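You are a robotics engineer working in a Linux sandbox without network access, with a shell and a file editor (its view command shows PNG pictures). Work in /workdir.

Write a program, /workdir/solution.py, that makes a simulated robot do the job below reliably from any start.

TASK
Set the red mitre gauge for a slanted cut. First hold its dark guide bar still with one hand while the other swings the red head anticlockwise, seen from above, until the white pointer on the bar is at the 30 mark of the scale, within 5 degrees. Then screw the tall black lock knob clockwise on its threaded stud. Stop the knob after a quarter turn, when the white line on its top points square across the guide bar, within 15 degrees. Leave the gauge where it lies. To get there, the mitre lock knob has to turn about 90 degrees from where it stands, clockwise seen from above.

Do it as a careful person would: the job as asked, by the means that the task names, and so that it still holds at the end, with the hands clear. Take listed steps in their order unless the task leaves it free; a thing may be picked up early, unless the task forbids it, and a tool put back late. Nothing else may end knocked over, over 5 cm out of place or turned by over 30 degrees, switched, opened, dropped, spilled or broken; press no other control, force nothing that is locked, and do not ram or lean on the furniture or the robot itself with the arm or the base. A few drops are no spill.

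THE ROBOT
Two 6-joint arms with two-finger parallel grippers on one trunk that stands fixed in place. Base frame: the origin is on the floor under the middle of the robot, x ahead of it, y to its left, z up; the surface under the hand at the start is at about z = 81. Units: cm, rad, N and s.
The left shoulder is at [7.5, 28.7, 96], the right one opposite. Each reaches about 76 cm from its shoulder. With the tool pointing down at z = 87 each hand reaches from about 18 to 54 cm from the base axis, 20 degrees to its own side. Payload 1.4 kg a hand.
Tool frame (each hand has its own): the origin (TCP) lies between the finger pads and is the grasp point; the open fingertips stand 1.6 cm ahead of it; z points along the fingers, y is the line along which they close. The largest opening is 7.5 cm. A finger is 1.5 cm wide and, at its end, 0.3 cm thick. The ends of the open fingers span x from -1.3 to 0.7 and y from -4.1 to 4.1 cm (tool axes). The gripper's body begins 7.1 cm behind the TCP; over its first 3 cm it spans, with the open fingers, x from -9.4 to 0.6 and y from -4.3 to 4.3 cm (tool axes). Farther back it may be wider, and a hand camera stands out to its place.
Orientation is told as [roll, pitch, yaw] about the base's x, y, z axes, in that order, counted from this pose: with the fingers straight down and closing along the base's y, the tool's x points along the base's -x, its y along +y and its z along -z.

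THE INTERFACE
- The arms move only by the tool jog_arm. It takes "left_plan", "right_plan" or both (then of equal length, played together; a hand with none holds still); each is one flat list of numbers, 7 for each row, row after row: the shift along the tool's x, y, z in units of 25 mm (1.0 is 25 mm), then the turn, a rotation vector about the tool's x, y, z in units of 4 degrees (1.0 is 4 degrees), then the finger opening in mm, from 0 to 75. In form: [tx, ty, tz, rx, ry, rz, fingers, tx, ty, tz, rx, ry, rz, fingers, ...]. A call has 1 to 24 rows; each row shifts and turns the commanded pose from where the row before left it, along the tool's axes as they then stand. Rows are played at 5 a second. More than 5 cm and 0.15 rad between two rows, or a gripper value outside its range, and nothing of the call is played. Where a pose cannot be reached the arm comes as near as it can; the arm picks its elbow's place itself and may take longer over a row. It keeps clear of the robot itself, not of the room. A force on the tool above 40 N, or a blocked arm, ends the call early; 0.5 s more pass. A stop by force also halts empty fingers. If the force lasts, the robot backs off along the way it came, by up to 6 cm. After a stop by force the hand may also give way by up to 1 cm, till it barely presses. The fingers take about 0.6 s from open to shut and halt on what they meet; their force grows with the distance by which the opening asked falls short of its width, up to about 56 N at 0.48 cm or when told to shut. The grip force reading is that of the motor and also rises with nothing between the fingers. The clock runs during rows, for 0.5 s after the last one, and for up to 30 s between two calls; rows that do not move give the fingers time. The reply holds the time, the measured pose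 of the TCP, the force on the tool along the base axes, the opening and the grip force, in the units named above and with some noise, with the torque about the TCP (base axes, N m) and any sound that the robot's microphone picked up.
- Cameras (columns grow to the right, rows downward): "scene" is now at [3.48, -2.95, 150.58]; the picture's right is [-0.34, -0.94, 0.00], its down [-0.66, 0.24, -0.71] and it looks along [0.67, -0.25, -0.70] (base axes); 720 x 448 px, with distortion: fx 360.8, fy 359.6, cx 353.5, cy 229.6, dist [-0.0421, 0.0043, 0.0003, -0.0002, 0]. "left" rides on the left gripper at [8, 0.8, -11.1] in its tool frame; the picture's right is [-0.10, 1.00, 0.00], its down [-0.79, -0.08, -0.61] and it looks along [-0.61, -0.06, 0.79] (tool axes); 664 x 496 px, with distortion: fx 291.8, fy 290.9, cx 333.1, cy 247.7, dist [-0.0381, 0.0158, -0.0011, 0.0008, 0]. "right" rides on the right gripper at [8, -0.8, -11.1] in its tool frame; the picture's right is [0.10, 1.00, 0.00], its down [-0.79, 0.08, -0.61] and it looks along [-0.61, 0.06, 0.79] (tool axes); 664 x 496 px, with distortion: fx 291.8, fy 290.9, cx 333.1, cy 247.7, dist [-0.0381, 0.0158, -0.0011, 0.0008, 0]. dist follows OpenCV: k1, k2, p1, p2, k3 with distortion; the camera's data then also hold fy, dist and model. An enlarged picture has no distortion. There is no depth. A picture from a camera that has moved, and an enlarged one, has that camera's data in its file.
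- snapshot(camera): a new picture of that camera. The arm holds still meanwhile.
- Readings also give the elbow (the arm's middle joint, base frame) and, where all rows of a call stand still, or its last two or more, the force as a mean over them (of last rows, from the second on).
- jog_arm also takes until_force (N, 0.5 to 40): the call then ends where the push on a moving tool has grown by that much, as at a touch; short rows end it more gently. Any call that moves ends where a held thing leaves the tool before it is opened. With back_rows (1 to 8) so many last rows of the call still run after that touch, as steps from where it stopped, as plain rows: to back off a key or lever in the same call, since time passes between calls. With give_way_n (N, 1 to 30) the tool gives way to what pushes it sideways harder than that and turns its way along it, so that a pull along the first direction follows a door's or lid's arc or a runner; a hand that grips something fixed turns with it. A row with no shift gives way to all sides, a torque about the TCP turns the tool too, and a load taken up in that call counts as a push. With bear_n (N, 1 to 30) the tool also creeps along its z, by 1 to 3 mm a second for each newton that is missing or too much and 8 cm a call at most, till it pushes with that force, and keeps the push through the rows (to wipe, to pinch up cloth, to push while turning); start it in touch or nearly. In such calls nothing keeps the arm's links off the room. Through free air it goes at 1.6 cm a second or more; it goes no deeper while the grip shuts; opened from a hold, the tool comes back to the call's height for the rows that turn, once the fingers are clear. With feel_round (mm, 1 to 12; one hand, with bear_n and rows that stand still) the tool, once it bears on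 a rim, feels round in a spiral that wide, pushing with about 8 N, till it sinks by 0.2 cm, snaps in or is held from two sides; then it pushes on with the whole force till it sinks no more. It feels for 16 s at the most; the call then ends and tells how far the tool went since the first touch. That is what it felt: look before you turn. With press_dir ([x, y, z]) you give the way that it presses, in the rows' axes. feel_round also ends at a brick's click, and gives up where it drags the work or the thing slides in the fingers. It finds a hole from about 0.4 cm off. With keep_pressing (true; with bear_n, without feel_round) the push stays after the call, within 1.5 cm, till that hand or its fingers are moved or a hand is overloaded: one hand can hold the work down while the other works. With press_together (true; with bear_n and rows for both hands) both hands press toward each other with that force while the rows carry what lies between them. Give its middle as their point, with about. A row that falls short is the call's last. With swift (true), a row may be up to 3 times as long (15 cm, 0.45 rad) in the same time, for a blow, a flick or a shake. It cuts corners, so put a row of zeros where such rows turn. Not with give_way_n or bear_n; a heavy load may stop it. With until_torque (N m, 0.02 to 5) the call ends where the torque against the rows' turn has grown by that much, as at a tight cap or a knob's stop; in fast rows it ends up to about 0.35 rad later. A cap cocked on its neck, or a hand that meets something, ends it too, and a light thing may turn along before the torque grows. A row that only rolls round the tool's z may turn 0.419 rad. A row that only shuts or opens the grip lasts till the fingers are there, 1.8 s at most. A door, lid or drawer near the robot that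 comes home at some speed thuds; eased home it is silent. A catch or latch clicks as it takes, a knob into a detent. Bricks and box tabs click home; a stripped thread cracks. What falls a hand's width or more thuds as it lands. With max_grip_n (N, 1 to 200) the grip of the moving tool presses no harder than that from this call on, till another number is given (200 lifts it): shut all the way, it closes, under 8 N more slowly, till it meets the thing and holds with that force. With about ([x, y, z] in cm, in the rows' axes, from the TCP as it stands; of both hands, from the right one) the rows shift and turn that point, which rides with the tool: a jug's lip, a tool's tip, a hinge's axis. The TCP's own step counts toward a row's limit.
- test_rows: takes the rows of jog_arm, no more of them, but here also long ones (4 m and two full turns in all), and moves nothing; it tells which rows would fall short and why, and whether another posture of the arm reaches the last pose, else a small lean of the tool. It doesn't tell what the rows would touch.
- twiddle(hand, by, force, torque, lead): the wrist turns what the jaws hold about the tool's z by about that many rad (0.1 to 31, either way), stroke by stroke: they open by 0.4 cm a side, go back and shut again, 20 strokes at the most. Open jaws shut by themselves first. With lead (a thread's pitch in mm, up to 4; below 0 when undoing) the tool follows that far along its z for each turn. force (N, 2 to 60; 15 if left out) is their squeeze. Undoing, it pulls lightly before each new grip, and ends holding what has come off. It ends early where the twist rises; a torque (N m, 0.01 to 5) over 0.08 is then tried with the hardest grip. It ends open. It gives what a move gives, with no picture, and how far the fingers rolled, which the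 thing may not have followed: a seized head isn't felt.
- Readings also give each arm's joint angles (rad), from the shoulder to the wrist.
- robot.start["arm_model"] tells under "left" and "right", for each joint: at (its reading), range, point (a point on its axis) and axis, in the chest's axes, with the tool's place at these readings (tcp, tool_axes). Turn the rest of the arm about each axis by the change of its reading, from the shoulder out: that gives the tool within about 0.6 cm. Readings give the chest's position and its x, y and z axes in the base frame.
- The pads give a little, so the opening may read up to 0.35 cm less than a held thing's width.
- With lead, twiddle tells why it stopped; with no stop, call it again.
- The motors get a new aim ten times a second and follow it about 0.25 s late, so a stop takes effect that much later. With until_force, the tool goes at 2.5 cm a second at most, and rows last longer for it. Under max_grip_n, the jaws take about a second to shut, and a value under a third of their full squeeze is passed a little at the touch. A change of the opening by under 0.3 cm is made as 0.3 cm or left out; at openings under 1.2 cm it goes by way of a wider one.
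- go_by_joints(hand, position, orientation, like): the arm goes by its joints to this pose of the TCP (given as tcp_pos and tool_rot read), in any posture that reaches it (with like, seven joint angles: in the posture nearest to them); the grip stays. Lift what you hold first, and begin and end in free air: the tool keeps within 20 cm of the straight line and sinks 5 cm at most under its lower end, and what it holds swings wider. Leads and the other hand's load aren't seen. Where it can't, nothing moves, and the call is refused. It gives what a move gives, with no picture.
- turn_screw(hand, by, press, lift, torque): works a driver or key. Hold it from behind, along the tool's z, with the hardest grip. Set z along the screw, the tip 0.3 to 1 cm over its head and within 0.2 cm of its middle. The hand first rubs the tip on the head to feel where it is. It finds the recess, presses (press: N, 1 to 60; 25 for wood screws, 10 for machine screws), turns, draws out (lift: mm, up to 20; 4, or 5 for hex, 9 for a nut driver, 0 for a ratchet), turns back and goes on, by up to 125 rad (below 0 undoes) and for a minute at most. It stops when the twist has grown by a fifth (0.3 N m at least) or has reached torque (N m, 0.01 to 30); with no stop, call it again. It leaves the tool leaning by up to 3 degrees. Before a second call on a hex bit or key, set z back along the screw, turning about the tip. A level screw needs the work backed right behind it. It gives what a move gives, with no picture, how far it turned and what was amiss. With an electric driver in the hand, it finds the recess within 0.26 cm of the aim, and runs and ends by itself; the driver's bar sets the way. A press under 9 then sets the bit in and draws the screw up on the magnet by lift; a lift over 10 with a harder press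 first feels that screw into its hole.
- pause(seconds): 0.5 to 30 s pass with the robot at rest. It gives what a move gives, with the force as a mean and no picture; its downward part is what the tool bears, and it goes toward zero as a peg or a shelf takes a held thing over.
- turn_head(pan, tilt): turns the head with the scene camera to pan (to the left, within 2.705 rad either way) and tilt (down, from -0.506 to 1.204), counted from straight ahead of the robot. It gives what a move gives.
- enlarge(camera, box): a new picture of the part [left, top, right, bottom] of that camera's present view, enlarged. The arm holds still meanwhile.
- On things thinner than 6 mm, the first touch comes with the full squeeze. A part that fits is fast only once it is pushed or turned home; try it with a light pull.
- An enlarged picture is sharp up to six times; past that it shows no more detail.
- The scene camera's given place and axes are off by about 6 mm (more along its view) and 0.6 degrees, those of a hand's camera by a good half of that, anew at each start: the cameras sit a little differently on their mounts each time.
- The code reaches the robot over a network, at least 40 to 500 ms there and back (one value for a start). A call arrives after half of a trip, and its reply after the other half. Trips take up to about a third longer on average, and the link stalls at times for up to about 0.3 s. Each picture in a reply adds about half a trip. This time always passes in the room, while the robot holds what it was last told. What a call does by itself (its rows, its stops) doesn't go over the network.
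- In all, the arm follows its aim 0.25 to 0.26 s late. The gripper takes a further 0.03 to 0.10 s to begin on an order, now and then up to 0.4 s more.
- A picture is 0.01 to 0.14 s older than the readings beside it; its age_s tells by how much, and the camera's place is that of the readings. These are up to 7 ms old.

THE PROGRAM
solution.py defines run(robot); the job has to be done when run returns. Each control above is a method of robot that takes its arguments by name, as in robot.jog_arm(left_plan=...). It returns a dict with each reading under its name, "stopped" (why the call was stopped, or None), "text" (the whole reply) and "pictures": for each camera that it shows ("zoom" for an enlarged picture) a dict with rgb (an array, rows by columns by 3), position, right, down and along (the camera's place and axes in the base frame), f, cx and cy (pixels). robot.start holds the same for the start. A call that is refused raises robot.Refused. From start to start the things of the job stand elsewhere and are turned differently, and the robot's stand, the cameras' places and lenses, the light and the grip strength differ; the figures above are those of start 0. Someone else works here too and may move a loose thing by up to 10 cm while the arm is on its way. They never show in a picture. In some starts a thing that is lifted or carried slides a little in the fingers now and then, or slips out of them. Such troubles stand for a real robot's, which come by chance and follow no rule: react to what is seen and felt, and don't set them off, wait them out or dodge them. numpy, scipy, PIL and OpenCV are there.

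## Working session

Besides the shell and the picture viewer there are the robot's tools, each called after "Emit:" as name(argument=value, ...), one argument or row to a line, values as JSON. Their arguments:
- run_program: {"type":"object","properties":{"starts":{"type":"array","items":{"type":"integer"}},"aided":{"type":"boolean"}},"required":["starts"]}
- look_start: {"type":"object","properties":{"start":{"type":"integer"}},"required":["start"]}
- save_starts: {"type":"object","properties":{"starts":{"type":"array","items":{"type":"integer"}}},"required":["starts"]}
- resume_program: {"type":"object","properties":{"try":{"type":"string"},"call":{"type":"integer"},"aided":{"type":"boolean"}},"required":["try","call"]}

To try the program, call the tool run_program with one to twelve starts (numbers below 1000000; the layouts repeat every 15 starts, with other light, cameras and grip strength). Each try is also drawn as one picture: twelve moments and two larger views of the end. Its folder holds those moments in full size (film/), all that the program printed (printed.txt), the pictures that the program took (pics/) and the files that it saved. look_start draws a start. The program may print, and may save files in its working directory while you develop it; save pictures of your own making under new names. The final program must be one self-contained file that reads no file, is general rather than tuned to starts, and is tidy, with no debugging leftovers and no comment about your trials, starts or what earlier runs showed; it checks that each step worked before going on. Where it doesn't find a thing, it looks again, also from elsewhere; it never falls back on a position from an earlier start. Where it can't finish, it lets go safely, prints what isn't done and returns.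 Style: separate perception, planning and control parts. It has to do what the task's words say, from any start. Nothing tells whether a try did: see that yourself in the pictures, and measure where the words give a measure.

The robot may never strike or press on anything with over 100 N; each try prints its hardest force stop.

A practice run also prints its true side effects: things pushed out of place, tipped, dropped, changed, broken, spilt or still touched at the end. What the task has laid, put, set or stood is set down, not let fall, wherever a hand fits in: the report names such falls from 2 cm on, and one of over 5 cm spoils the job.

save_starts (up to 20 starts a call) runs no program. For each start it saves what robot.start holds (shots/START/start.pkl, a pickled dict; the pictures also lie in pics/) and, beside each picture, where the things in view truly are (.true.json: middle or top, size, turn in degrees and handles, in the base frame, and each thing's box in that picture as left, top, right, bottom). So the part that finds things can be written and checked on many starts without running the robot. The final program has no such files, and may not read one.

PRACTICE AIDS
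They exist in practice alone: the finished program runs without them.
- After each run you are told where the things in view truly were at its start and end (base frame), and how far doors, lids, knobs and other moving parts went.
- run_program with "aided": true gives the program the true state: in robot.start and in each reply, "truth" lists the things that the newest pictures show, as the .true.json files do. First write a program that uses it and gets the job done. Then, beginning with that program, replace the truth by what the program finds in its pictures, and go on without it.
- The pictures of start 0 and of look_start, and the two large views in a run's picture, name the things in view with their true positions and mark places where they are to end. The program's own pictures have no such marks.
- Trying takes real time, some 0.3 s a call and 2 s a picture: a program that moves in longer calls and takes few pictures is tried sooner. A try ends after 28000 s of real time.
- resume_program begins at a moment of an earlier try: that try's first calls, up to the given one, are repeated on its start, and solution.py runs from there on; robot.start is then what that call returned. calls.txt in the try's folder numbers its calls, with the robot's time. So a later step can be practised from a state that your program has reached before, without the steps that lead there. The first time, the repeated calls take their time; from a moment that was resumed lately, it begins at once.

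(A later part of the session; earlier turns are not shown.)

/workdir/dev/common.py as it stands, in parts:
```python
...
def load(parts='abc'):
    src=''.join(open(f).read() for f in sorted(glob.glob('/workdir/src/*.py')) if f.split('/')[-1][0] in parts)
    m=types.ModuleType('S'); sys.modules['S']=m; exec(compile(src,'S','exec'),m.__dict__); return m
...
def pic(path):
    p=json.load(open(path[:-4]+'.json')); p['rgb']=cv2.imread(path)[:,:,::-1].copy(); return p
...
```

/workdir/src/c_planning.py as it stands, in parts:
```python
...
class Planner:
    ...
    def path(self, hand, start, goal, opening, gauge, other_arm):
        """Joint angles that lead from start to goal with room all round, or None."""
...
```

View /workdir/runs/019_start129/film/03_67s.png

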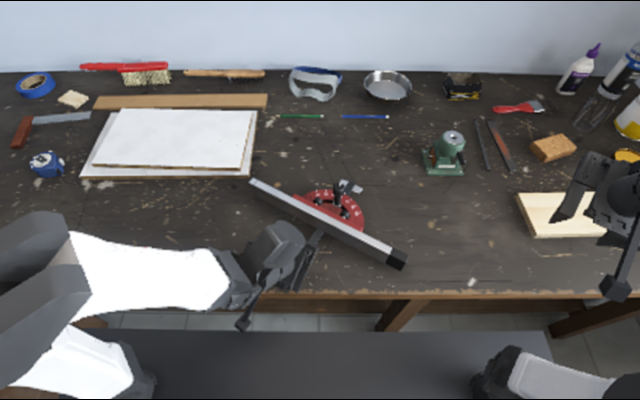

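```bash
cd /workdir && cat dev/log.py; ls dev; cat build.sh final.sh; python3 - <<'E'
import pickle
d=pickle.load(open('runs/019_start129/dumps.pkl','rb'))
print(type(d), len(d))
for x in d[:8]:
    print({k:(v if not hasattr(v,'shape') else v.round(2).tolist()) for k,v in x.items()} if isinstance(x,dict) else x)
E
```

```text
import pickle
np.set_printoptions(precision=2,suppress=True,linewidth=200)
DUMPS=[]
class _F:
    def write(s,t): open('log.txt','a').write(t)
    def flush(s): pass
LOGF=_F()
def LOG(*a):
    if a: print(*a,file=LOGF,flush=True)
def DUMP(kind,hand,w):
    r=w.rig; DUMPS.append(dict(kind=kind,hand=hand,gauge=(w.gauge.pose,w.gauge.swing,w.gauge.screw),tools={h:r.tool(h) for h in HANDS},mounts=dict(r.mounts),gaps={h:r.gap(h) for h in HANDS},spheres={h:r.spheres(h) for h in HANDS}))
    pickle.dump(DUMPS,open('dumps.pkl','wb'))
def SHOW(n,h,w):
    rig=w.rig; r=rig.readings; lag=rig.read_pose(h)[:3,3]-rig.aims[h][:3,3]; lr=np.degrees(to_rotvec(rig.read_pose(h)[:3,:3]@rig.aims[h][:3,:3].T))
    LOG(n,h[0],'at',(np.linalg.inv(w.gauge.pose)@rig.tool(h))[:3,3],'lag',lag,lr.round(1),'F',r[h+'_ft_force'],'T',r[h+'_wrist_torque'],'gap',r[h+'_finger_gap'],r[h+'_grip_force'],[(k,r[k]) for k in r if 'sound' in k or 'hear' in k])
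def desc(j):
    if j.grasp is None: return 'unheld'
    R=j.grasp.pose[:3,:3]; lean=np.arcsin(R[2,1]); pitch=-np.arctan2(R[2,0],-R[2,2]); yaw=np.degrees(np.arctan2(-R[0,1],R[1,1]))
    return f"{j.hand[0]} at{j.grasp.pose[:3,3].round(1)} yaw{yaw:.0f} p{pitch:.2f} l{lean:.2f} sl{np.arccos(j.grasp.way_out[2]):.2f} c{j.cost:.2f}"
a.png
b.png
ba.py
cal_out.pkl
common.py
crop.py
exp1.py
exp2.py
exp3.py
exp_cal.py
force1.py
force2.py
handgrid.py
hv.py
kin.py
log.py
lookouts.pkl
o1.txt
o2.txt
p2.py
sum.sh
sweep.py
t1.py
t10.py
t11.py
t12.py
t13.py
t14.py
t15.py
t16.py
t2.py
t20.py
t21.py
t22.py
t23.py
t24.py
t25.py
t3.py
t4.py
t5.py
t6.py
t7.py
t8.py
t9.py
things.py
tidy.py
tools_list.py
#!/bin/sh
cd /workdir
for f in src/*.py; do cat $f; printf '\n\n'; done > solution.py; cat dev/log.py >> solution.py
python -c "import solution"
#!/bin/sh
cd /workdir
python - <<'P'
import glob,re
parts=[]
for f in sorted(glob.glob('src/*.py')):
    parts.append(''.join(l for l in open(f) if not re.match(r'\s*(LOG|SHOW|DUMP)\(',l)).strip('\n'))
open('solution.py','w').write('\n\n\n'.join(parts)+'\n')
P
python -c "import solution"; awk 'length>100 {print FNR": "$0}' solution.py; grep -n "LOG\|SHOW\|DUMP" solution.py; wc solution.py
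<class 'list'> 31
{'kind': 'hand', 'hand': 'left', 'gauge': (array([[-0.8574033 , -0.51464511,  0.        , 42.37844234],
       [ 0.51464511, -0.8574033 ,  0.        , -2.75614599],
       [ 0.        ,  0.        ,  1.        , 82.03547904],
       [ 0.        ,  0.        ,  0.        ,  1.        ]]), np.float64(-0.0035079029711757746), np.float64(-0.008772700447665434)), 'tools': {'left': array([[ 1.49594074e-01,  9.85926992e-01, -7.46298756e-02,
         4.42300264e+01],
       [ 8.65224668e-01, -1.67063544e-01, -4.72732563e-01,
         6.84910348e+00],
       [-4.78547726e-01,  6.14638046e-03, -8.78040036e-01,
         9.99773998e+01],
       [ 0.00000000e+00,  0.00000000e+00,  0.00000000e+00,
         1.00000000e+00]]), 'right': array([[-7.92876611e-01,  4.38038449e-01,  4.23637853e-01,
         2.79508051e+01],
       [ 3.84960733e-01,  8.98952371e-01, -2.09021305e-01,
        -4.28184502e+01],
       [-4.72389621e-01, -2.64416592e-03, -8.81385877e-01,
         1.03840202e+02],
       [ 0.00000000e+00,  0.00000000e+00,  0.00000000e+00,
         1.00000000e+00]])}, 'mounts': {'left': array([[-9.86888064e-02, -7.85426023e-01, -6.11037218e-01,
         7.90440778e+00],
       [ 9.95118287e-01, -7.76843597e-02, -6.08665351e-02,
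         8.57672684e-01],
       [ 3.38125678e-04, -6.14061155e-01,  7.89258376e-01,
        -1.06551486e+01],
       [ 0.00000000e+00,  0.00000000e+00,  0.00000000e+00,
         1.00000000e+00]]), 'right': array([[ 9.84156262e-02, -7.85846336e-01, -6.10540663e-01,
         8.08000000e+00],
       [ 9.95145398e-01,  7.77031572e-02,  6.03974778e-02,
        -7.39615715e-01],
       [-2.21995105e-05, -6.13520786e-01,  7.89678570e-01,
        -1.14874683e+01],
       [ 0.00000000e+00,  0.00000000e+00,  0.00000000e+00,
         1.00000000e+00]])}, 'gaps': {'left': 7.51, 'right': 7.51}, 'spheres': {'left': array([[ 48.19077914,   5.90319835,  98.66945228,   0.3       ],
       [ 48.15088739,   5.67247177,  98.797065  ,   0.3       ],
       [ 48.11099564,   5.44174519,  98.92467773,   0.3       ],
       [ 48.07110388,   5.21101861,  99.05229046,   0.3       ],
       [ 48.2848367 ,   6.18249673,  99.30831501,   0.35      ],
       [ 48.2200126 ,   5.80756604,  99.51568569,   0.35      ],
       [ 48.15518851,   5.43263535,  99.72305637,   0.35      ],
       [ 48.09036441,   5.05770466,  99.93042705,   0.35      ],
       [ 48.4281739 ,   6.45745396, 100.05921645,   0.45      ],
       [ 48.34340392,   5.96715998, 100.33039349,   0.45      ],
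       [ 48.25863394,   5.476866  , 100.60157054,   0.45      ],
       [ 48.17386397,   4.98657202, 100.87274758,   0.45      ],
       [ 48.62079072,   6.72807003, 100.9221566 ,   0.6       ],
       [ 48.5110884 ,   6.09357194, 101.2730916 ,   0.6       ],
       [ 48.40138608,   5.45907385, 101.62402659,   0.6       ],
       [ 48.29168376,   4.82457576, 101.97496159,   0.6       ],
       [ 48.91196681,   6.9900038 , 102.00917416,   0.85      ],
       [ 48.77234568,   6.18246078, 102.45581871,   0.85      ],
       [ 48.63272454,   5.37491775, 102.90246325,   0.85      ],
       [ 48.49310341,   4.56737473, 103.3491078 ,   0.85      ],
       [ 49.38533547,   7.14002644, 103.36873856,   1.3       ],
       [ 49.19086317,   6.01523437, 103.9908506 ,   1.3       ],
       [ 48.99639087,   4.8904423 , 104.61296265,   1.3       ],
       [ 48.80191858,   3.76565023, 105.23507469,   1.3       ],
       [ 49.84673942,   7.53075651, 105.05528426,   1.7       ],
       [ 49.59242949,   6.05987457, 105.8688154 ,   1.7       ],
       [ 49.33811957,   4.58899264, 106.68234653,   1.7       ],
       [ 49.08380964,   3.1181107 , 107.49587766,   1.7       ],
       [ 48.82949972,   1.64722877, 108.3094088 ,   1.7       ],
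       [ 40.19491124,   7.25808369,  98.61960513,   0.3       ],
       [ 40.15501948,   7.02735711,  98.74721786,   0.3       ],
       [ 40.11512773,   6.79663053,  98.87483059,   0.3       ],
       [ 40.07523598,   6.56590395,  99.00244331,   0.3       ],
       [ 40.1903761 ,   7.55408842,  99.25785322,   0.35      ],
       [ 40.125552  ,   7.17915773,  99.46522391,   0.35      ],
       [ 40.0607279 ,   6.80422704,  99.67259459,   0.35      ],
       [ 39.9959038 ,   6.42929635,  99.87996527,   0.35      ],
       [ 40.13652789,   7.86245836, 100.00752539,   0.45      ],
       [ 40.05175791,   7.37216438, 100.27870243,   0.45      ],
       [ 39.96698794,   6.8818704 , 100.54987948,   0.45      ],
       [ 39.88221796,   6.39157643, 100.82105652,   0.45      ],
       [ 40.03336662,   8.1831935 , 100.86862162,   0.6       ],
       [ 39.9236643 ,   7.54869541, 101.21955662,   0.6       ],
       [ 39.81396197,   6.91419732, 101.57049162,   0.6       ],
       [ 39.70425965,   6.27969923, 101.92142662,   0.6       ],
       [ 39.83157921,   8.52865904, 101.952566  ,   0.85      ],
       [ 39.69195808,   7.72111602, 102.39921054,   0.85      ],
       [ 39.55233694,   6.91357299, 102.84585509,   0.85      ],
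       [ 39.41271581,   6.10602997, 103.29249963,   0.85      ],
       [ 39.41761357,   8.82903887, 103.30659865,   1.3       ],
       [ 39.22314128,   7.7042468 , 103.9287107 ,   1.3       ],
       [ 39.02866898,   6.57945473, 104.55082274,   1.3       ],
       [ 38.83419668,   5.45466266, 105.17293478,   1.3       ],
       [ 39.09027593,   9.35341977, 104.98822725,   1.7       ],
       [ 38.83596601,   7.88253784, 105.80175839,   1.7       ],
       [ 38.58165608,   6.4116559 , 106.61528952,   1.7       ],
       [ 38.32734616,   4.94077396, 107.42882065,   1.7       ],
       [ 38.07303623,   3.46989203, 108.24235179,   1.7       ],
       [ 40.81603619,   4.44519427, 110.44525034,   2.        ],
       [ 43.67522446,   3.96071   , 110.46307484,   2.        ],
       [ 46.53441274,   3.47622572, 110.48089935,   2.        ],
       [ 41.29473722,   7.21391321, 108.91389762,   2.        ],
       [ 44.1539255 ,   6.72942893, 108.93172212,   2.        ],
       [ 47.01311378,   6.24494466, 108.94954662,   2.        ],
       [ 41.77343826,   9.98263215, 107.38254489,   2.        ],
       [ 44.63262654,   9.49814787, 107.4003694 ,   2.        ],
       [ 47.49181482,   9.0136636 , 107.4181939 ,   2.        ],
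       [ 44.3927411 ,   8.24217314, 111.74145023,   3.2       ],
       [ 44.61663073,   9.66037083, 114.37557034,   3.2       ],
       [ 44.84052036,  11.07856852, 117.00969045,   3.2       ],
       [ 45.20021478,  12.99462681, 111.39192031,   1.        ],
       [ 45.49940293,  14.72507614, 110.43482486,   1.        ],
       [ 45.79859108,  16.45552548, 109.47772941,   1.        ],
       [ 46.09777923,  18.18597482, 108.52063396,   1.        ],
       [ 46.45693873,  20.23041784, 106.4782683 ,   2.2       ],
       [  7.81908075,  29.12502311,  95.99      ,   4.5       ],
       [ 11.35832928,  27.38190767, 101.28061607,   4.5       ],
       [ 14.89757782,  25.63879223, 106.57123214,   4.5       ],
       [ 18.43682636,  23.89567679, 111.86184821,   4.5       ],
       [ 21.9760749 ,  22.15256135, 117.15246428,   6.5       ],
       [ 26.33390109,  20.00809309, 118.51941115,   6.5       ],
       [ 30.69172729,  17.86362483, 119.88635803,   5.5       ],
       [ 35.04955348,  15.71915657, 121.2533049 ,   4.5       ],
       [ 39.40737968,  13.5746883 , 122.62025177,   4.5       ],
       [ 43.76520587,  11.43022004, 123.98719864,   4.5       ],
       [ 48.3184656 ,   9.17859958, 117.31999295,   3.8       ],
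       [ 50.53094908,   8.08561635, 117.72037343,   3.8       ]]), 'right': array([[ 29.96062958, -39.29094174, 102.49472214,   0.3       ],
       [ 30.17206334, -39.39359793, 102.62069271,   0.3       ],
       [ 30.3834971 , -39.49625413, 102.74666327,   0.3       ],
       [ 30.59493086, -39.59891032, 102.87263384,   0.3       ],
       [ 29.72562883, -39.11892724, 103.13517953,   0.35      ],
       [ 30.0692087 , -39.28574356, 103.3398817 ,   0.35      ],
       [ 30.41278856, -39.45255988, 103.54458387,   0.35      ],
       [ 30.75636843, -39.61937619, 103.74928604,   0.35      ],
       [ 29.50981006, -38.90031103, 103.88726278,   0.45      ],
       [ 29.9591068 , -39.11845545, 104.15495023,   0.45      ],
       [ 30.40840355, -39.33659986, 104.42263768,   0.45      ],
       [ 30.85770029, -39.55474428, 104.69032513,   0.45      ],
       [ 29.31317325, -38.63509311, 104.75097188,   0.6       ],
       [ 29.89461609, -38.91739765, 105.09739094,   0.6       ],
       [ 30.47605894, -39.19970219, 105.44380999,   0.6       ],
       [ 31.05750179, -39.48200673, 105.79022905,   0.6       ],
       [ 29.15490037, -38.27667177, 105.83793271,   0.85      ],
       [ 29.89491854, -38.63596845, 106.27882969,   0.85      ],
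       [ 30.63493671, -38.99526514, 106.71972667,   0.85      ],
       [ 31.37495488, -39.35456182, 107.16062365,   0.85      ],
       [ 29.15808294, -37.77364783, 107.19511981,   1.3       ],
       [ 30.18882253, -38.27409679, 107.80922631,   1.3       ],
       [ 31.21956213, -38.77454574, 108.42333282,   1.3       ],
       [ 32.25030172, -39.27499469, 109.03743933,   1.3       ],
       [ 28.93026461, -37.21271496, 108.88137398,   1.7       ],
       [ 30.27815485, -37.86714821, 109.68443633,   1.7       ],
       [ 31.62604509, -38.52158145, 110.48749869,   1.7       ],
       [ 32.97393533, -39.1760147 , 111.29056104,   1.7       ],
       [ 34.32182557, -39.83044795, 112.0936234 ,   1.7       ],
       [ 26.40813775, -46.58144547, 102.51616633,   0.3       ],
       [ 26.61957152, -46.68410166, 102.64213689,   0.3       ],
       [ 26.83100528, -46.78675786, 102.76810746,   0.3       ],
       [ 27.04243904, -46.88941405, 102.89407803,   0.3       ],
       [ 26.12933317, -46.49932621, 103.15688813,   0.35      ],
       [ 26.47291303, -46.66614253, 103.3615903 ,   0.35      ],
       [ 26.8164929 , -46.83295884, 103.56629247,   0.35      ],
       [ 27.16007276, -46.99977516, 103.77099464,   0.35      ],
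       [ 25.8259067 , -46.46050047, 103.90950021,   0.45      ],
       [ 26.27520345, -46.67864489, 104.17718766,   0.45      ],
       [ 26.72450019, -46.89678931, 104.44487512,   0.45      ],
       [ 27.17379694, -47.11493372, 104.71256257,   0.45      ],
       [ 25.49785836, -46.46496827, 104.77400257,   0.6       ],
       [ 26.0793012 , -46.7472728 , 105.12042162,   0.6       ],
       [ 26.66074405, -47.02957734, 105.46684068,   0.6       ],
       [ 27.2421869 , -47.31188188, 105.81325973,   0.6       ],
       [ 25.12056626, -46.55602311, 105.86228548,   0.85      ],
       [ 25.86058443, -46.91531979, 106.30318246,   0.85      ],
       [ 26.6006026 , -47.27461647, 106.74407944,   0.85      ],
       [ 27.34062077, -47.63391316, 107.18497642,   0.85      ],
       [ 24.72951422, -46.86205631, 107.22185232,   1.3       ],
       [ 25.76025382, -47.36250526, 107.83595883,   1.3       ],
       [ 26.79099341, -47.86295421, 108.45006534,   1.3       ],
       [ 27.821733  , -48.36340317, 109.06417184,   1.3       ],
       [ 24.15126514, -47.02028533, 108.91022183,   1.7       ],
       [ 25.49915538, -47.67471858, 109.71328418,   1.7       ],
       [ 26.84704561, -48.32915182, 110.51634654,   1.7       ],
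       [ 28.19493585, -48.98358507, 111.31940889,   1.7       ],
       [ 29.54282609, -49.63801832, 112.12247125,   1.7       ],
       [ 29.40198059, -46.72074747, 114.31284076,   2.        ],
       [ 30.67229209, -44.11378559, 114.30517268,   2.        ],
       [ 31.94260359, -41.50682371, 114.2975046 ,   2.        ],
       [ 26.86477543, -45.48887312, 112.80119397,   2.        ],
       [ 28.13508693, -42.88191124, 112.79352589,   2.        ],
       [ 29.40539844, -40.27494937, 112.78585781,   2.        ],
       [ 24.32757028, -44.25699877, 111.28954719,   2.        ],
       [ 25.59788178, -41.6500369 , 111.28187911,   2.        ],
       [ 26.86819328, -39.04307502, 111.27421102,   2.        ],
       [ 26.7794458 , -42.21304307, 115.6139607 ,   3.2       ],
       [ 25.50853225, -41.58597915, 118.25811833,   3.2       ],
       [ 24.23761869, -40.95891523, 120.90227596,   3.2       ],
       [ 22.44351301, -40.10117323, 115.29821812,   1.        ],
       [ 20.85775979, -39.33125176, 114.35343888,   1.        ],
       [ 19.27200657, -38.56133029, 113.40865964,   1.        ],
       [ 17.68625335, -37.79140883, 112.46388039,   1.        ],
       [ 15.80510912, -36.88073582, 110.43608075,   2.2       ],
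       [  7.73192193, -31.01811012,  95.99      ,   4.5       ],
       [  5.90768288, -29.92406342, 102.23742207,   4.5       ],
       [  4.08344383, -28.83001672, 108.48484414,   4.5       ],
       [  2.25920479, -27.73597002, 114.73226621,   4.5       ],
       [  0.43496574, -26.64192332, 120.97968829,   6.5       ],
       [  4.63003507, -29.16154731, 122.20454474,   6.5       ],
       [  8.82510439, -31.68117129, 123.42940118,   5.5       ],
< truncated lines 283-1593 >
...],
       [ 28.18852549,  10.28782019, 109.78141333,   3.8       ]])}}
{'kind': 'hand', 'hand': 'right', 'gauge': (array([[-0.85743342, -0.51459492,  0.        , 42.38129339],
       [ 0.51459492, -0.85743342,  0.        , -2.75861072],
       [ 0.        ,  0.        ,  1.        , 82.0280306 ],
       [ 0.        ,  0.        ,  0.        ,  1.        ]]), np.float64(-0.003677103269206755), np.float64(-0.0029850833905006287)), 'tools': {'left': array([[-6.99084078e-01, -5.20744422e-01,  4.90006866e-01,
         2.79109441e+01],
       [-4.67581748e-01,  8.51389191e-01,  2.37705264e-01,
         4.30727163e+01],
       [-5.40970240e-01, -6.29423020e-02, -8.38683181e-01,
         1.05471689e+02],
       [ 0.00000000e+00,  0.00000000e+00,  0.00000000e+00,
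         1.00000000e+00]]), 'right': array([[ 8.57026501e-01, -5.12815481e-01,  5.02583229e-02,
         2.99169255e+01],
       [-5.15237527e-01, -8.51748103e-01,  9.51603859e-02,
         4.44641666e+00],
       [-5.99228786e-03, -1.07449947e-01, -9.94192437e-01,
         8.95749442e+01],
       [ 0.00000000e+00,  0.00000000e+00,  0.00000000e+00,
         1.00000000e+00]])}, 'mounts': {'left': array([[-9.86888064e-02, -7.85426023e-01, -6.11037218e-01,
         7.90440778e+00],
       [ 9.95118287e-01, -7.76843597e-02, -6.08665351e-02,
         8.57672684e-01],
       [ 3.38125678e-04, -6.14061155e-01,  7.89258376e-01,
        -1.06551486e+01],
       [ 0.00000000e+00,  0.00000000e+00,  0.00000000e+00,
         1.00000000e+00]]), 'right': array([[ 9.84156262e-02, -7.85846336e-01, -6.10540663e-01,
         8.08000000e+00],
       [ 9.95145398e-01,  7.77031572e-02,  6.03974778e-02,
        -7.39615715e-01],
       [-2.21995105e-05, -6.13520786e-01,  7.89678570e-01,
        -1.14874683e+01],
       [ 0.00000000e+00,  0.00000000e+00,  0.00000000e+00,
         1.00000000e+00]])}, 'gaps': {'left': 4.61, 'right': 4.61}, 'spheres': {'left': array([[ 26.91178014,  45.41256933, 104.00104852,   0.3       ],
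       [ 27.09820256,  45.53725779, 104.14530725,   0.3       ],
       [ 27.28462498,  45.66194626, 104.28956598,   0.3       ],
       [ 27.4710474 ,  45.78663473, 104.43382471,   0.3       ],
       [ 26.57769232,  45.31212419, 104.61202815,   0.35      ],
       [ 26.88062875,  45.51474295, 104.84644858,   0.35      ],
       [ 27.18356519,  45.71736171, 105.08086902,   0.35      ],
       [ 27.48650162,  45.91998046, 105.31528946,   0.35      ],
       [ 26.20352079,  45.25385707, 105.33077749,   0.45      ],
       [ 26.59966843,  45.51882006, 105.63732729,   0.45      ],
       [ 26.99581608,  45.78378305, 105.94387709,   0.45      ],
       [ 27.39196372,  46.04874604, 106.25042689,   0.45      ],
       [ 25.78926556,  45.23776798, 106.15729654,   0.6       ],
       [ 26.30192722,  45.58066126, 106.55400805,   0.6       ],
       [ 26.81458887,  45.92355454, 106.95071956,   0.6       ],
       [ 27.32725053,  46.26644782, 107.34743107,   0.6       ],
       [ 25.29484292,  45.30603492, 107.19935502,   0.85      ],
       [ 25.94732139,  45.74244455, 107.70426058,   0.85      ],
       [ 26.59979987,  46.17885418, 108.20916614,   0.85      ],
       [ 27.25227834,  46.61526382, 108.71407169,   0.85      ],
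       [ 24.73808684,  45.590555  , 108.50475573,   1.3       ],
       [ 25.64689614,  46.19841127, 109.20801704,   1.3       ],
       [ 26.55570544,  46.80626754, 109.91127835,   1.3       ],
       [ 27.46451475,  47.41412382, 110.61453966,   1.3       ],
       [ 23.97641103,  45.71404443, 110.12172831,   1.7       ],
       [ 25.16485396,  46.5089334 , 111.04137772,   1.7       ],
       [ 26.3532969 ,  47.30382237, 111.96102713,   1.7       ],
       [ 27.54173983,  48.09871134, 112.88067654,   1.7       ],
       [ 28.73018276,  48.89360031, 113.80032594,   1.7       ],
       [ 29.62485858,  40.97683164, 104.32897792,   0.3       ],
       [ 29.811281  ,  41.10152011, 104.47323665,   0.3       ],
       [ 29.99770342,  41.22620858, 104.61749538,   0.3       ],
       [ 30.18412584,  41.35089704, 104.76175411,   0.3       ],
       [ 29.3428452 ,  40.79124759, 104.94625177,   0.35      ],
       [ 29.64578163,  40.99386635, 105.18067221,   0.35      ],
       [ 29.94871806,  41.1964851 , 105.41509265,   0.35      ],
       [ 30.2516545 ,  41.39910386, 105.64951308,   0.35      ],
       [ 29.07282255,  40.56270263, 105.67758957,   0.45      ],
       [ 29.4689702 ,  40.82766562, 105.98413937,   0.45      ],
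       [ 29.86511784,  41.09262861, 106.29068917,   0.45      ],
       [ 30.26126549,  41.3575916 , 106.59723898,   0.45      ],
       [ 28.81479065,  40.29119678, 106.52299131,   0.6       ],
       [ 29.32745231,  40.63409006, 106.91970282,   0.6       ],
       [ 29.84011396,  40.97698334, 107.31641433,   0.6       ],
       [ 30.35277562,  41.31987662, 107.71312584,   0.6       ],
       [ 28.58074022,  39.93376913, 107.59652095,   0.85      ],
       [ 29.23321869,  40.37017876, 108.10142651,   0.85      ],
       [ 29.88569717,  40.80658839, 108.60633206,   0.85      ],
       [ 30.53817564,  41.24299802, 109.11123762,   0.85      ],
       [ 28.49265412,  39.45203893, 108.95856973,   1.3       ],
       [ 29.40146342,  40.05989521, 109.66183104,   1.3       ],
       [ 30.31027272,  40.66775148, 110.36509235,   1.3       ],
       [ 31.21908203,  41.27560775, 111.06835366,   1.3       ],
       [ 28.14757385,  38.89441701, 110.62589615,   1.7       ],
       [ 29.33601678,  39.68930598, 111.54554556,   1.7       ],
       [ 30.52445971,  40.48419495, 112.46519497,   1.7       ],
       [ 31.71290265,  41.27908393, 113.38484437,   1.7       ],
       [ 32.90134558,  42.0739729 , 114.30449378,   1.7       ],
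       [ 30.91208833,  42.30320792, 116.30732476,   2.        ],
       [ 29.4019295 ,  44.77223657, 116.12479209,   2.        ],
       [ 27.89177068,  47.24126522, 115.94225941,   2.        ],
       [ 28.67501928,  40.80694632, 114.57621999,   2.        ],
       [ 27.16486045,  43.27597497, 114.39368732,   2.        ],
       [ 25.65470163,  45.74500363, 114.21115464,   2.        ],
       [ 26.43795023,  39.31068473, 112.84511523,   2.        ],
       [ 24.9277914 ,  41.77971338, 112.66258255,   2.        ],
       [ 23.41763258,  44.24874203, 112.48004988,   2.        ],
       [ 25.59683848,  42.51531813, 117.0774735 ,   3.2       ],
       [ 24.12681788,  41.80220234, 119.59352304,   3.2       ],
       [ 22.65679728,  41.08908654, 122.10957259,   3.2       ],
       [ 21.5408548 ,  39.98254791, 116.37457081,   1.        ],
       [ 20.14268665,  39.04738441, 115.29263033,   1.        ],
       [ 18.74451849,  38.11222092, 114.21068985,   1.        ],
       [ 17.34635033,  37.17705742, 113.12874937,   1.        ],
       [ 15.78092041,  36.05799273, 110.94308615,   2.2       ],
       [  6.56795911,  31.22598223,  96.99728991,   4.5       ],
       [  4.57169016,  30.00437222, 103.16802158,   4.5       ],
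       [  2.57542121,  28.78276222, 109.33875325,   4.5       ],
       [  0.57915226,  27.56115221, 115.50948492,   4.5       ],
       [ -1.41711669,  26.33954221, 121.68021659,   6.5       ],
       [  2.74863553,  28.88921523, 122.94655497,   6.5       ],
       [  6.91438775,  31.43888825, 124.21289335,   5.5       ],
       [ 11.08013998,  33.98856128, 125.47923173,   4.5       ],
       [ 15.2458922 ,  36.5382343 , 126.74557011,   4.5       ],
       [ 19.41164443,  39.08790732, 128.0119085 ,   4.5       ],
       [ 25.66958772,  42.90594715, 123.94812722,   3.8       ],
       [ 27.46248707,  43.99852403, 125.30525201,   3.8       ]]), 'right': array([[ 2.89891876e+01,  2.14522634e+00,  8.80001900e+01,
         3.00000000e-01],
       [ 2.87606472e+01,  2.28262302e+00,  8.80017880e+01,
         3.00000000e-01],
       [ 2.85321068e+01,  2.42001969e+00,  8.80033859e+01,
         3.00000000e-01],
       [ 2.83035664e+01,  2.55741636e+00,  8.80049838e+01,
         3.00000000e-01],
       [ 2.88855146e+01,  2.06178854e+00,  8.86910518e+01,
         3.50000000e-01],
       [ 2.85141365e+01,  2.28505814e+00,  8.86936485e+01,
         3.50000000e-01],
       [ 2.81427583e+01,  2.50832773e+00,  8.86962452e+01,
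         3.50000000e-01],
       [ 2.77713802e+01,  2.73159733e+00,  8.86988418e+01,
         3.50000000e-01],
       [ 2.87083238e+01,  1.95200918e+00,  8.94762600e+01,
         4.50000000e-01],
       [ 2.82226754e+01,  2.24397711e+00,  8.94796557e+01,
         4.50000000e-01],
       [ 2.77370271e+01,  2.53594504e+00,  8.94830513e+01,
         4.50000000e-01],
       [ 2.72513787e+01,  2.82791297e+00,  8.94864469e+01,
         4.50000000e-01],
       [ 2.84576150e+01,  1.81588824e+00,  9.03558146e+01,
         6.00000000e-01],
       [ 2.78291289e+01,  2.19372910e+00,  9.03602089e+01,
         6.00000000e-01],
       [ 2.72006428e+01,  2.57156995e+00,  9.03646033e+01,
         6.00000000e-01],
       [ 2.65721567e+01,  2.94941080e+00,  9.03689976e+01,
         6.00000000e-01],
       [ 2.80598704e+01,  1.62708418e+00,  9.14240618e+01,
         8.50000000e-01],
       [ 2.72599789e+01,  2.10797253e+00,  9.14296546e+01,
         8.50000000e-01],
       [ 2.64600875e+01,  2.58886089e+00,  9.14352474e+01,
         8.50000000e-01],
       [ 2.56601961e+01,  3.06974925e+00,  9.14408402e+01,
         8.50000000e-01],
       [ 2.73781056e+01,  1.35194591e+00,  9.26708561e+01,
         1.30000000e+00],
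       [ 2.62639712e+01,  2.02175470e+00,  9.26786460e+01,
         1.30000000e+00],
       [ 2.51498367e+01,  2.69156348e+00,  9.26864360e+01,
         1.30000000e+00],
       [ 2.40357023e+01,  3.36137227e+00,  9.26942260e+01,
         1.30000000e+00],
       [ 2.67447297e+01,  1.05556903e+00,  9.43204001e+01,
         1.70000000e+00],
       [ 2.52877846e+01,  1.93147282e+00,  9.43305870e+01,
         1.70000000e+00],
       [ 2.38308396e+01,  2.80737662e+00,  9.43407739e+01,
         1.70000000e+00],
       [ 2.23738945e+01,  3.68328042e+00,  9.43509608e+01,
         1.70000000e+00],
       [ 2.09169495e+01,  4.55918421e+00,  9.43611477e+01,
         1.70000000e+00],
       [ 3.16609562e+01,  6.58283396e+00,  8.85600042e+01,
         3.00000000e-01],
       [ 3.14324158e+01,  6.72023063e+00,  8.85616022e+01,
         3.00000000e-01],
       [ 3.12038754e+01,  6.85762731e+00,  8.85632001e+01,
         3.00000000e-01],
       [ 3.09753350e+01,  6.99502398e+00,  8.85647981e+01,
         3.00000000e-01],
       [ 3.16085648e+01,  6.58457097e+00,  8.92616111e+01,
         3.50000000e-01],
       [ 3.12371867e+01,  6.80784057e+00,  8.92642077e+01,
         3.50000000e-01],
       [ 3.08658085e+01,  7.03111016e+00,  8.92668044e+01,
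         3.50000000e-01],
       [ 3.04944304e+01,  7.25437976e+00,  8.92694010e+01,
         3.50000000e-01],
       [ 3.15339371e+01,  6.64514123e+00,  9.00683092e+01,
         4.50000000e-01],
       [ 3.10482887e+01,  6.93710916e+00,  9.00717049e+01,
         4.50000000e-01],
       [ 3.05626404e+01,  7.22907709e+00,  9.00751005e+01,
         4.50000000e-01],
       [ 3.00769920e+01,  7.52104502e+00,  9.00784961e+01,
         4.50000000e-01],
       [ 3.14370729e+01,  6.76454472e+00,  9.09800988e+01,
         6.00000000e-01],
       [ 3.08085868e+01,  7.14238558e+00,  9.09844931e+01,
         6.00000000e-01],
       [ 3.01801007e+01,  7.52022643e+00,  9.09888874e+01,
         6.00000000e-01],
       [ 2.95516146e+01,  7.89806728e+00,  9.09932818e+01,
         6.00000000e-01],
       [ 3.12957360e+01,  7.00161471e+00,  9.21020710e+01,
         8.50000000e-01],
       [ 3.04958446e+01,  7.48250307e+00,  9.21076638e+01,
         8.50000000e-01],
       [ 2.96959532e+01,  7.96339142e+00,  9.21132566e+01,
         8.50000000e-01],
       [ 2.88960618e+01,  8.44427978e+00,  9.21188494e+01,
         8.50000000e-01],
       [ 3.10755053e+01,  7.49304974e+00,  9.34455702e+01,
         1.30000000e+00],
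       [ 2.99613708e+01,  8.16285852e+00,  9.34533601e+01,
         1.30000000e+00],
       [ 2.88472364e+01,  8.83266731e+00,  9.34611501e+01,
         1.30000000e+00],
       [ 2.77331019e+01,  9.50247609e+00,  9.34689401e+01,
         1.30000000e+00],
       [ 3.08523817e+01,  7.87807133e+00,  9.51810742e+01,
         1.70000000e+00],
       [ 2.93954366e+01,  8.75397513e+00,  9.51912611e+01,
         1.70000000e+00],
       [ 2.79384916e+01,  9.62987893e+00,  9.52014480e+01,
         1.70000000e+00],
       [ 2.64815465e+01,  1.05057827e+01,  9.52116349e+01,
         1.70000000e+00],
       [ 2.50246015e+01,  1.13816865e+01,  9.52218218e+01,
         1.70000000e+00],
       [ 2.44986740e+01,  1.00900404e+01,  9.76867915e+01,
         2.00000000e+00],
       [ 2.30115092e+01,  7.61997086e+00,  9.73751866e+01,
         2.00000000e+00],
       [ 2.15243443e+01,  5.14990136e+00,  9.70635818e+01,
         2.00000000e+00],
       [ 2.72411589e+01,  8.44128027e+00,  9.76676161e+01,
         2.00000000e+00],
       [ 2.57539940e+01,  5.97121077e+00,  9.73560113e+01,
         2.00000000e+00],
       [ 2.42668291e+01,  3.50114127e+00,  9.70444064e+01,
         2.00000000e+00],
       [ 2.99836437e+01,  6.79252018e+00,  9.76484408e+01,
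         2.00000000e+00],
       [ 2.84964788e+01,  4.32245068e+00,  9.73368360e+01,
         2.00000000e+00],
       [ 2.70093139e+01,  1.85238118e+00,  9.70252311e+01,
         2.00000000e+00],
       [ 2.55931673e+01,  5.66669753e+00,  1.00537427e+02,
         3.20000000e+00],
       [ 2.54423924e+01,  5.38121638e+00,  1.03520004e+02,
         3.20000000e+00],
       [ 2.52916174e+01,  5.09573522e+00,  1.06502582e+02,
         3.20000000e+00],
       [ 2.92635673e+01,  3.20933164e+00,  1.02499446e+02,
         1.00000000e+00],
       [ 3.09776203e+01,  2.17885659e+00,  1.02487461e+02,
         1.00000000e+00],
       [ 3.26916733e+01,  1.14838154e+00,  1.02475477e+02,
         1.00000000e+00],
       [ 3.44057263e+01,  1.17906482e-01,  1.02463492e+02,
         1.00000000e+00],
       [ 3.68456071e+01, -1.24863028e+00,  1.01651360e+02,
         2.20000000e+00],
       [ 7.19453545e+00, -2.79814227e+01,  9.68334324e+01,
         4.50000000e+00],
       [ 8.70533508e+00, -2.52224070e+01,  1.02635189e+02,
         4.50000000e+00],
       [ 1.02161347e+01, -2.24633913e+01,  1.08436947e+02,
         4.50000000e+00],
       [ 1.17269343e+01, -1.97043756e+01,  1.14238704e+02,
         4.50000000e+00],
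       [ 1.32377339e+01, -1.69453599e+01,  1.20040461e+02,
         6.50000000e+00],
       [ 1.55748993e+01, -1.26711870e+01,  1.18730312e+02,
         6.50000000e+00],
       [ 1.79120647e+01, -8.39701411e+00,  1.17420164e+02,
         5.50000000e+00],
       [ 2.02492301e+01, -4.12284122e+00,  1.16110015e+02,
         4.50000000e+00],
       [ 2.25863954e+01,  1.51331665e-01,  1.14799867e+02,
         4.50000000e+00],
       [ 2.49235608e+01,  4.42550455e+00,  1.13489718e+02,
         4.50000000e+00],
       [ 2.71920789e+01,  8.56771000e+00,  1.06557290e+02,
         3.80000000e+00],
       [ 2.83888537e+01,  1.07460959e+01,  1.06826297e+02,
         3.80000000e+00]])}}
```

```bash
cd /workdir && cat runs/019_start129/pics/007_scene.json; echo; cat dev/common.py | head -60; ls runs | tail -30
```

```text
{"position": [2.83, -0.0, 148.94], "right": [-0.0006, -1.0, 0.0], "down": [-0.8298, 0.0005, -0.558], "along": [0.558, -0.0003, -0.8298], "f": 361.1, "cx": 353.5, "cy": 229.6, "fy": 360.0, "dist": [-0.0421, 0.0043, 0.0003, -0.0002, 0], "model": "radial", "age_s": 0.082}
import sys,glob,pickle,json,types
def load(parts='abc'):
    src=''.join(open(f).read() for f in sorted(glob.glob('/workdir/src/*.py')) if f.split('/')[-1][0] in parts)
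    m=types.ModuleType('S'); sys.modules['S']=m; exec(compile(src,'S','exec'),m.__dict__); return m
import numpy as np,cv2
np.set_printoptions(precision=2,suppress=True,linewidth=200)
def pic(path):
    p=json.load(open(path[:-4]+'.json')); p['rgb']=cv2.imread(path)[:,:,::-1].copy(); return p
def truth(i):
    t={}
    for c in ['scene','left','right']:
        for th in json.load(open(f'/workdir/shots/{i%15}/pics/000_{c}.true.json'))['things']: t[th['name']]=th
    k=np.array(t['mitre lock knob']['pivot']); c=np.array(t['mitre gauge']['centre']); h=np.array(t['mitre fence']['handles'][0]); f=np.array(t['mitre fence']['centre'])
    d=f-h; yaw=np.arctan2(d[1],d[0])-np.pi/2
    return np.r_[t['mitre head']['pivot'][:2],81.],(yaw+np.pi)%(2*np.pi)-np.pi
def draw(S,p,view,g,s=1):
    im=(255*(np.asarray(p['rgb'])[:,:,::-1]/255)**.8).astype(np.uint8)
    im[view.hidden>0]=im[view.hidden>0]*0.6+np.array([60,0,0])
    im=cv2.resize(im,None,fx=s,fy=s,interpolation=cv2.INTER_CUBIC)
    if g is None: return im
    ch,px,n,b,a,sc=S.visible_edges(view,g)
    if len(ch)==0: return im
    off,st=S.match_edges(view,px,n,b,a,sc,0.15)
    for q,o,t,c in zip(px,off,st,sc):
        ok=abs(o)<max(.08*c,1.3) and t>.35
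        cv2.circle(im,(int((q[0]+.5)*s),int((q[1]+.5)*s)),1,(0,255,0) if ok else (255,0,255),-1)
    return im
def sheet(ims,cols,path):
    h=max(i.shape[0] for i in ims); w=max(i.shape[1] for i in ims); R=(len(ims)+cols-1)//cols
    W=np.zeros((R*h,cols*w,3),np.uint8)
    for k,i in enumerate(ims): W[k//cols*h:k//cols*h+i.shape[0],k%cols*w:k%cols*w+i.shape[1]]=i
    cv2.imwrite(path,W)
012_start9
013_start11
013_start8
014_start13
014_start14
016_start105
016_start107
016_start108
016_start109
016_start111
016_start112
017_start105
017_start108
017_start112
018_start105
018_start108
018_start112
018_start119
019_start120
019_start121
019_start122
019_start123
019_start124
019_start125
019_start126
019_start127
019_start128
019_start129
019_start130
019_start131
```

View /workdir/runs/019_start129/pics/007_scene.png

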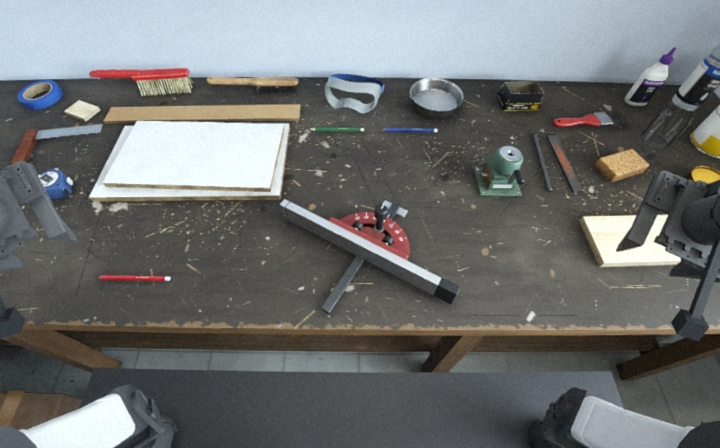

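View /workdir/runs/019_start129/film.png

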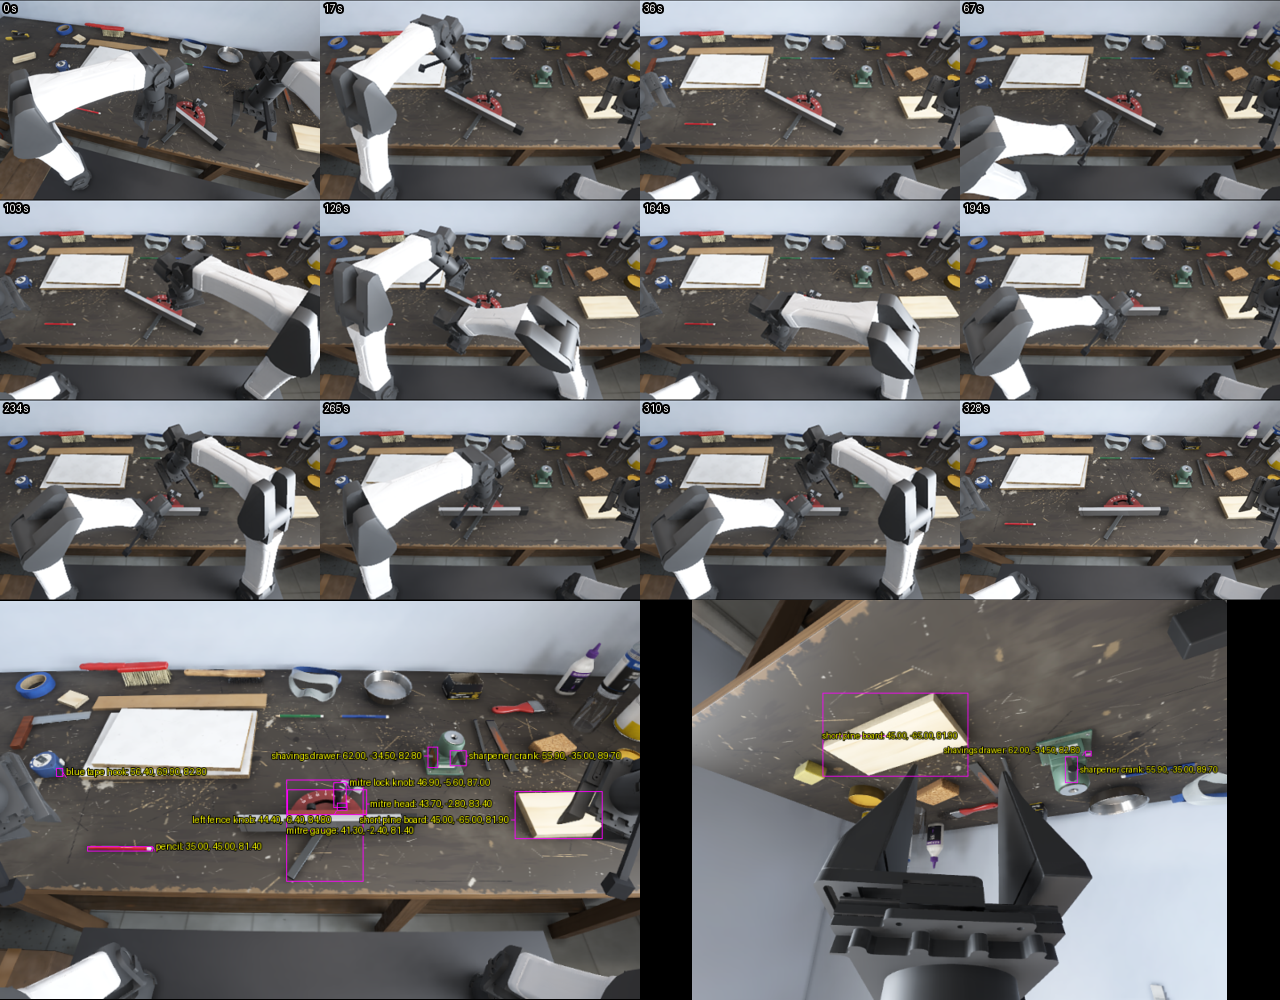

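View /workdir/runs/019_start129/pics/045_right.png

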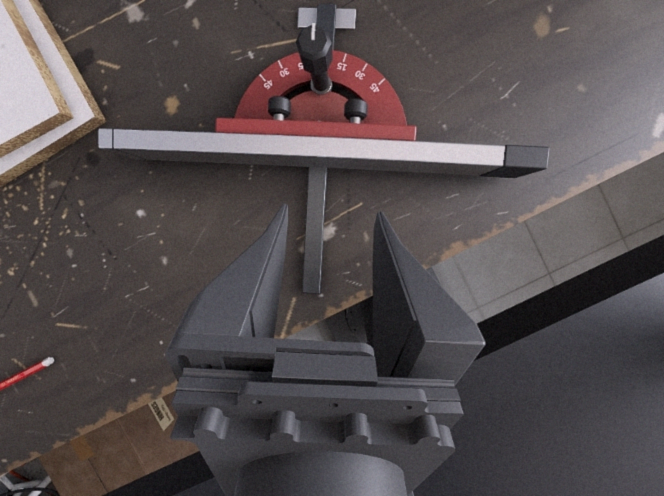

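```bash
cd /workdir && cat runs/019_start129/pics/045_right.json; echo; python3 - <<'E'
import sys; sys.path.insert(0,'dev')
from common import *
# deck front edge in the head camera over starts
for r in sorted(glob.glob('runs/019_*')):
    f=sorted(glob.glob(r+'/pics/00[5-9]_scene.png'))[0]
    p=pic(f); g=p['rgb'].astype(float).mean(2)
    col=g[:,250:450].mean(1)
    d=col[2:]-col[:-2]
    rows=np.arange(1,len(col)-1)
    m=(rows>350)&(rows<400)
    row=rows[m][np.argmin(d[m])]
    y=(row-p['cy'])/p['fy']; y*=1-p['dist'][0]*y*y
    ray=np.array(p['along'])+y*np.array(p['down'])
    print(r,row,p['position'],[(z,round(p['position'][0]+ray[0]*(z-p['position'][2])/ray[2],1)) for z in (80,84,88)])
E
```

```text
{"position": [33.68, -0.38, 112.5], "right": [-0.3935, -0.919, -0.0252], "down": [-0.9166, 0.3901, 0.0868], "along": [-0.0699, 0.0572, -0.9959], "f": 291.8, "cx": 333.1, "cy": 247.7, "fy": 290.9, "dist": [-0.0381, 0.0158, -0.0011, 0.0008, 0], "model": "radial", "age_s": 0.086}
runs/019_start120 365 [2.82, 0.0, 148.93] [(80, np.float64(21.5)), (84, np.float64(20.5)), (88, np.float64(19.4))]
runs/019_start121 356 [2.81, 0.02, 148.92] [(80, np.float64(17.4)), (84, np.float64(16.6)), (88, np.float64(15.7))]
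runs/019_start122 357 [2.82, -0.01, 148.93] [(80, np.float64(20.7)), (84, np.float64(19.7)), (88, np.float64(18.7))]
runs/019_start123 356 [2.82, 0.0, 148.93] [(80, np.float64(16.8)), (84, np.float64(16.0)), (88, np.float64(15.2))]
runs/019_start124 358 [2.83, -0.01, 148.94] [(80, np.float64(20.6)), (84, np.float64(19.6)), (88, np.float64(18.5))]
runs/019_start125 356 [2.82, -0.0, 148.93] [(80, np.float64(17.9)), (84, np.float64(17.0)), (88, np.float64(16.1))]
runs/019_start126 351 [2.83, -0.0, 148.95] [(80, np.float64(17.6)), (84, np.float64(16.8)), (88, np.float64(15.9))]
runs/019_start127 358 [2.81, 0.01, 148.93] [(80, np.float64(21.0)), (84, np.float64(19.9)), (88, np.float64(18.9))]
runs/019_start128 354 [2.83, -0.0, 148.94] [(80, np.float64(18.3)), (84, np.float64(17.4)), (88, np.float64(16.5))]
runs/019_start129 371 [2.83, -0.0, 148.94] [(80, np.float64(17.9)), (84, np.float64(17.0)), (88, np.float64(16.2))]
runs/019_start130 364 [2.84, 0.01, 148.96] [(80, np.float64(21.0)), (84, np.float64(19.9)), (88, np.float64(18.9))]
runs/019_start131 372 [2.83, -0.01, 148.94] [(80, np.float64(17.8)), (84, np.float64(16.9)), (88, np.float64(16.0))]
```

```bash
cd /workdir && python3 - <<'E'
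import sys; sys.path.insert(0,'dev')
from common import *
D=pickle.load(open('runs/019_start129/dumps.pkl','rb'))
d=[x for x in D if x['hand']=='right'][1]
cam=d['tools']['right']@d['mounts']['right']; print(cam[:3,3])
p=pic('runs/019_start129/pics/045_right.png')
K=np.array([[p['f'],0,p['cx']],[0,p['fy'],p['cy']],[0,0,1]])
for name,px in (('top',[(490,328),(660,264)]),('bottom',[(490,308),(660,234)]),('bench',[(450,252),(640,158)])):
    n=cv2.undistortPoints(np.array(px,float)[:,None],K,np.array(p['dist'],float))[:,0]
    for q in n:
        r=cam[:3,:3]@np.r_[q,1]
        print(name,[(z,(cam[:3,3]+r*(z-cam[2,3])/r[2])[:2].round(1).tolist()) for z in (78,80,82,84,86,88)])
E
```

```text
[ 33.63  -1.09 113.93]
top [(78, [14.2, -11.0]), (80, [15.3, -10.4]), (82, [16.4, -9.9]), (84, [17.4, -9.3]), (86, [18.5, -8.8]), (88, [19.6, -8.2])]
top [(78, [12.4, -32.2]), (80, [13.6, -30.5]), (82, [14.8, -28.7]), (84, [16.0, -27.0]), (86, [17.2, -25.3]), (88, [18.3, -23.5])]
bottom [(78, [16.5, -12.1]), (80, [17.5, -11.4]), (82, [18.4, -10.8]), (84, [19.4, -10.2]), (86, [20.3, -9.6]), (88, [21.3, -9.0])]
bottom [(78, [15.8, -33.6]), (80, [16.8, -31.8]), (82, [17.8, -30.0]), (84, [18.8, -28.2]), (86, [19.8, -26.3]), (88, [20.8, -24.5])]
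bench [(78, [25.1, -10.7]), (80, [25.5, -10.1]), (82, [26.0, -9.6]), (84, [26.5, -9.1]), (86, [27.0, -8.5]), (88, [27.4, -8.0])]
bench [(78, [25.1, -35.0]), (80, [25.5, -33.1]), (82, [26.0, -31.2]), (84, [26.5, -29.3]), (86, [27.0, -27.5]), (88, [27.4, -25.6])]
```

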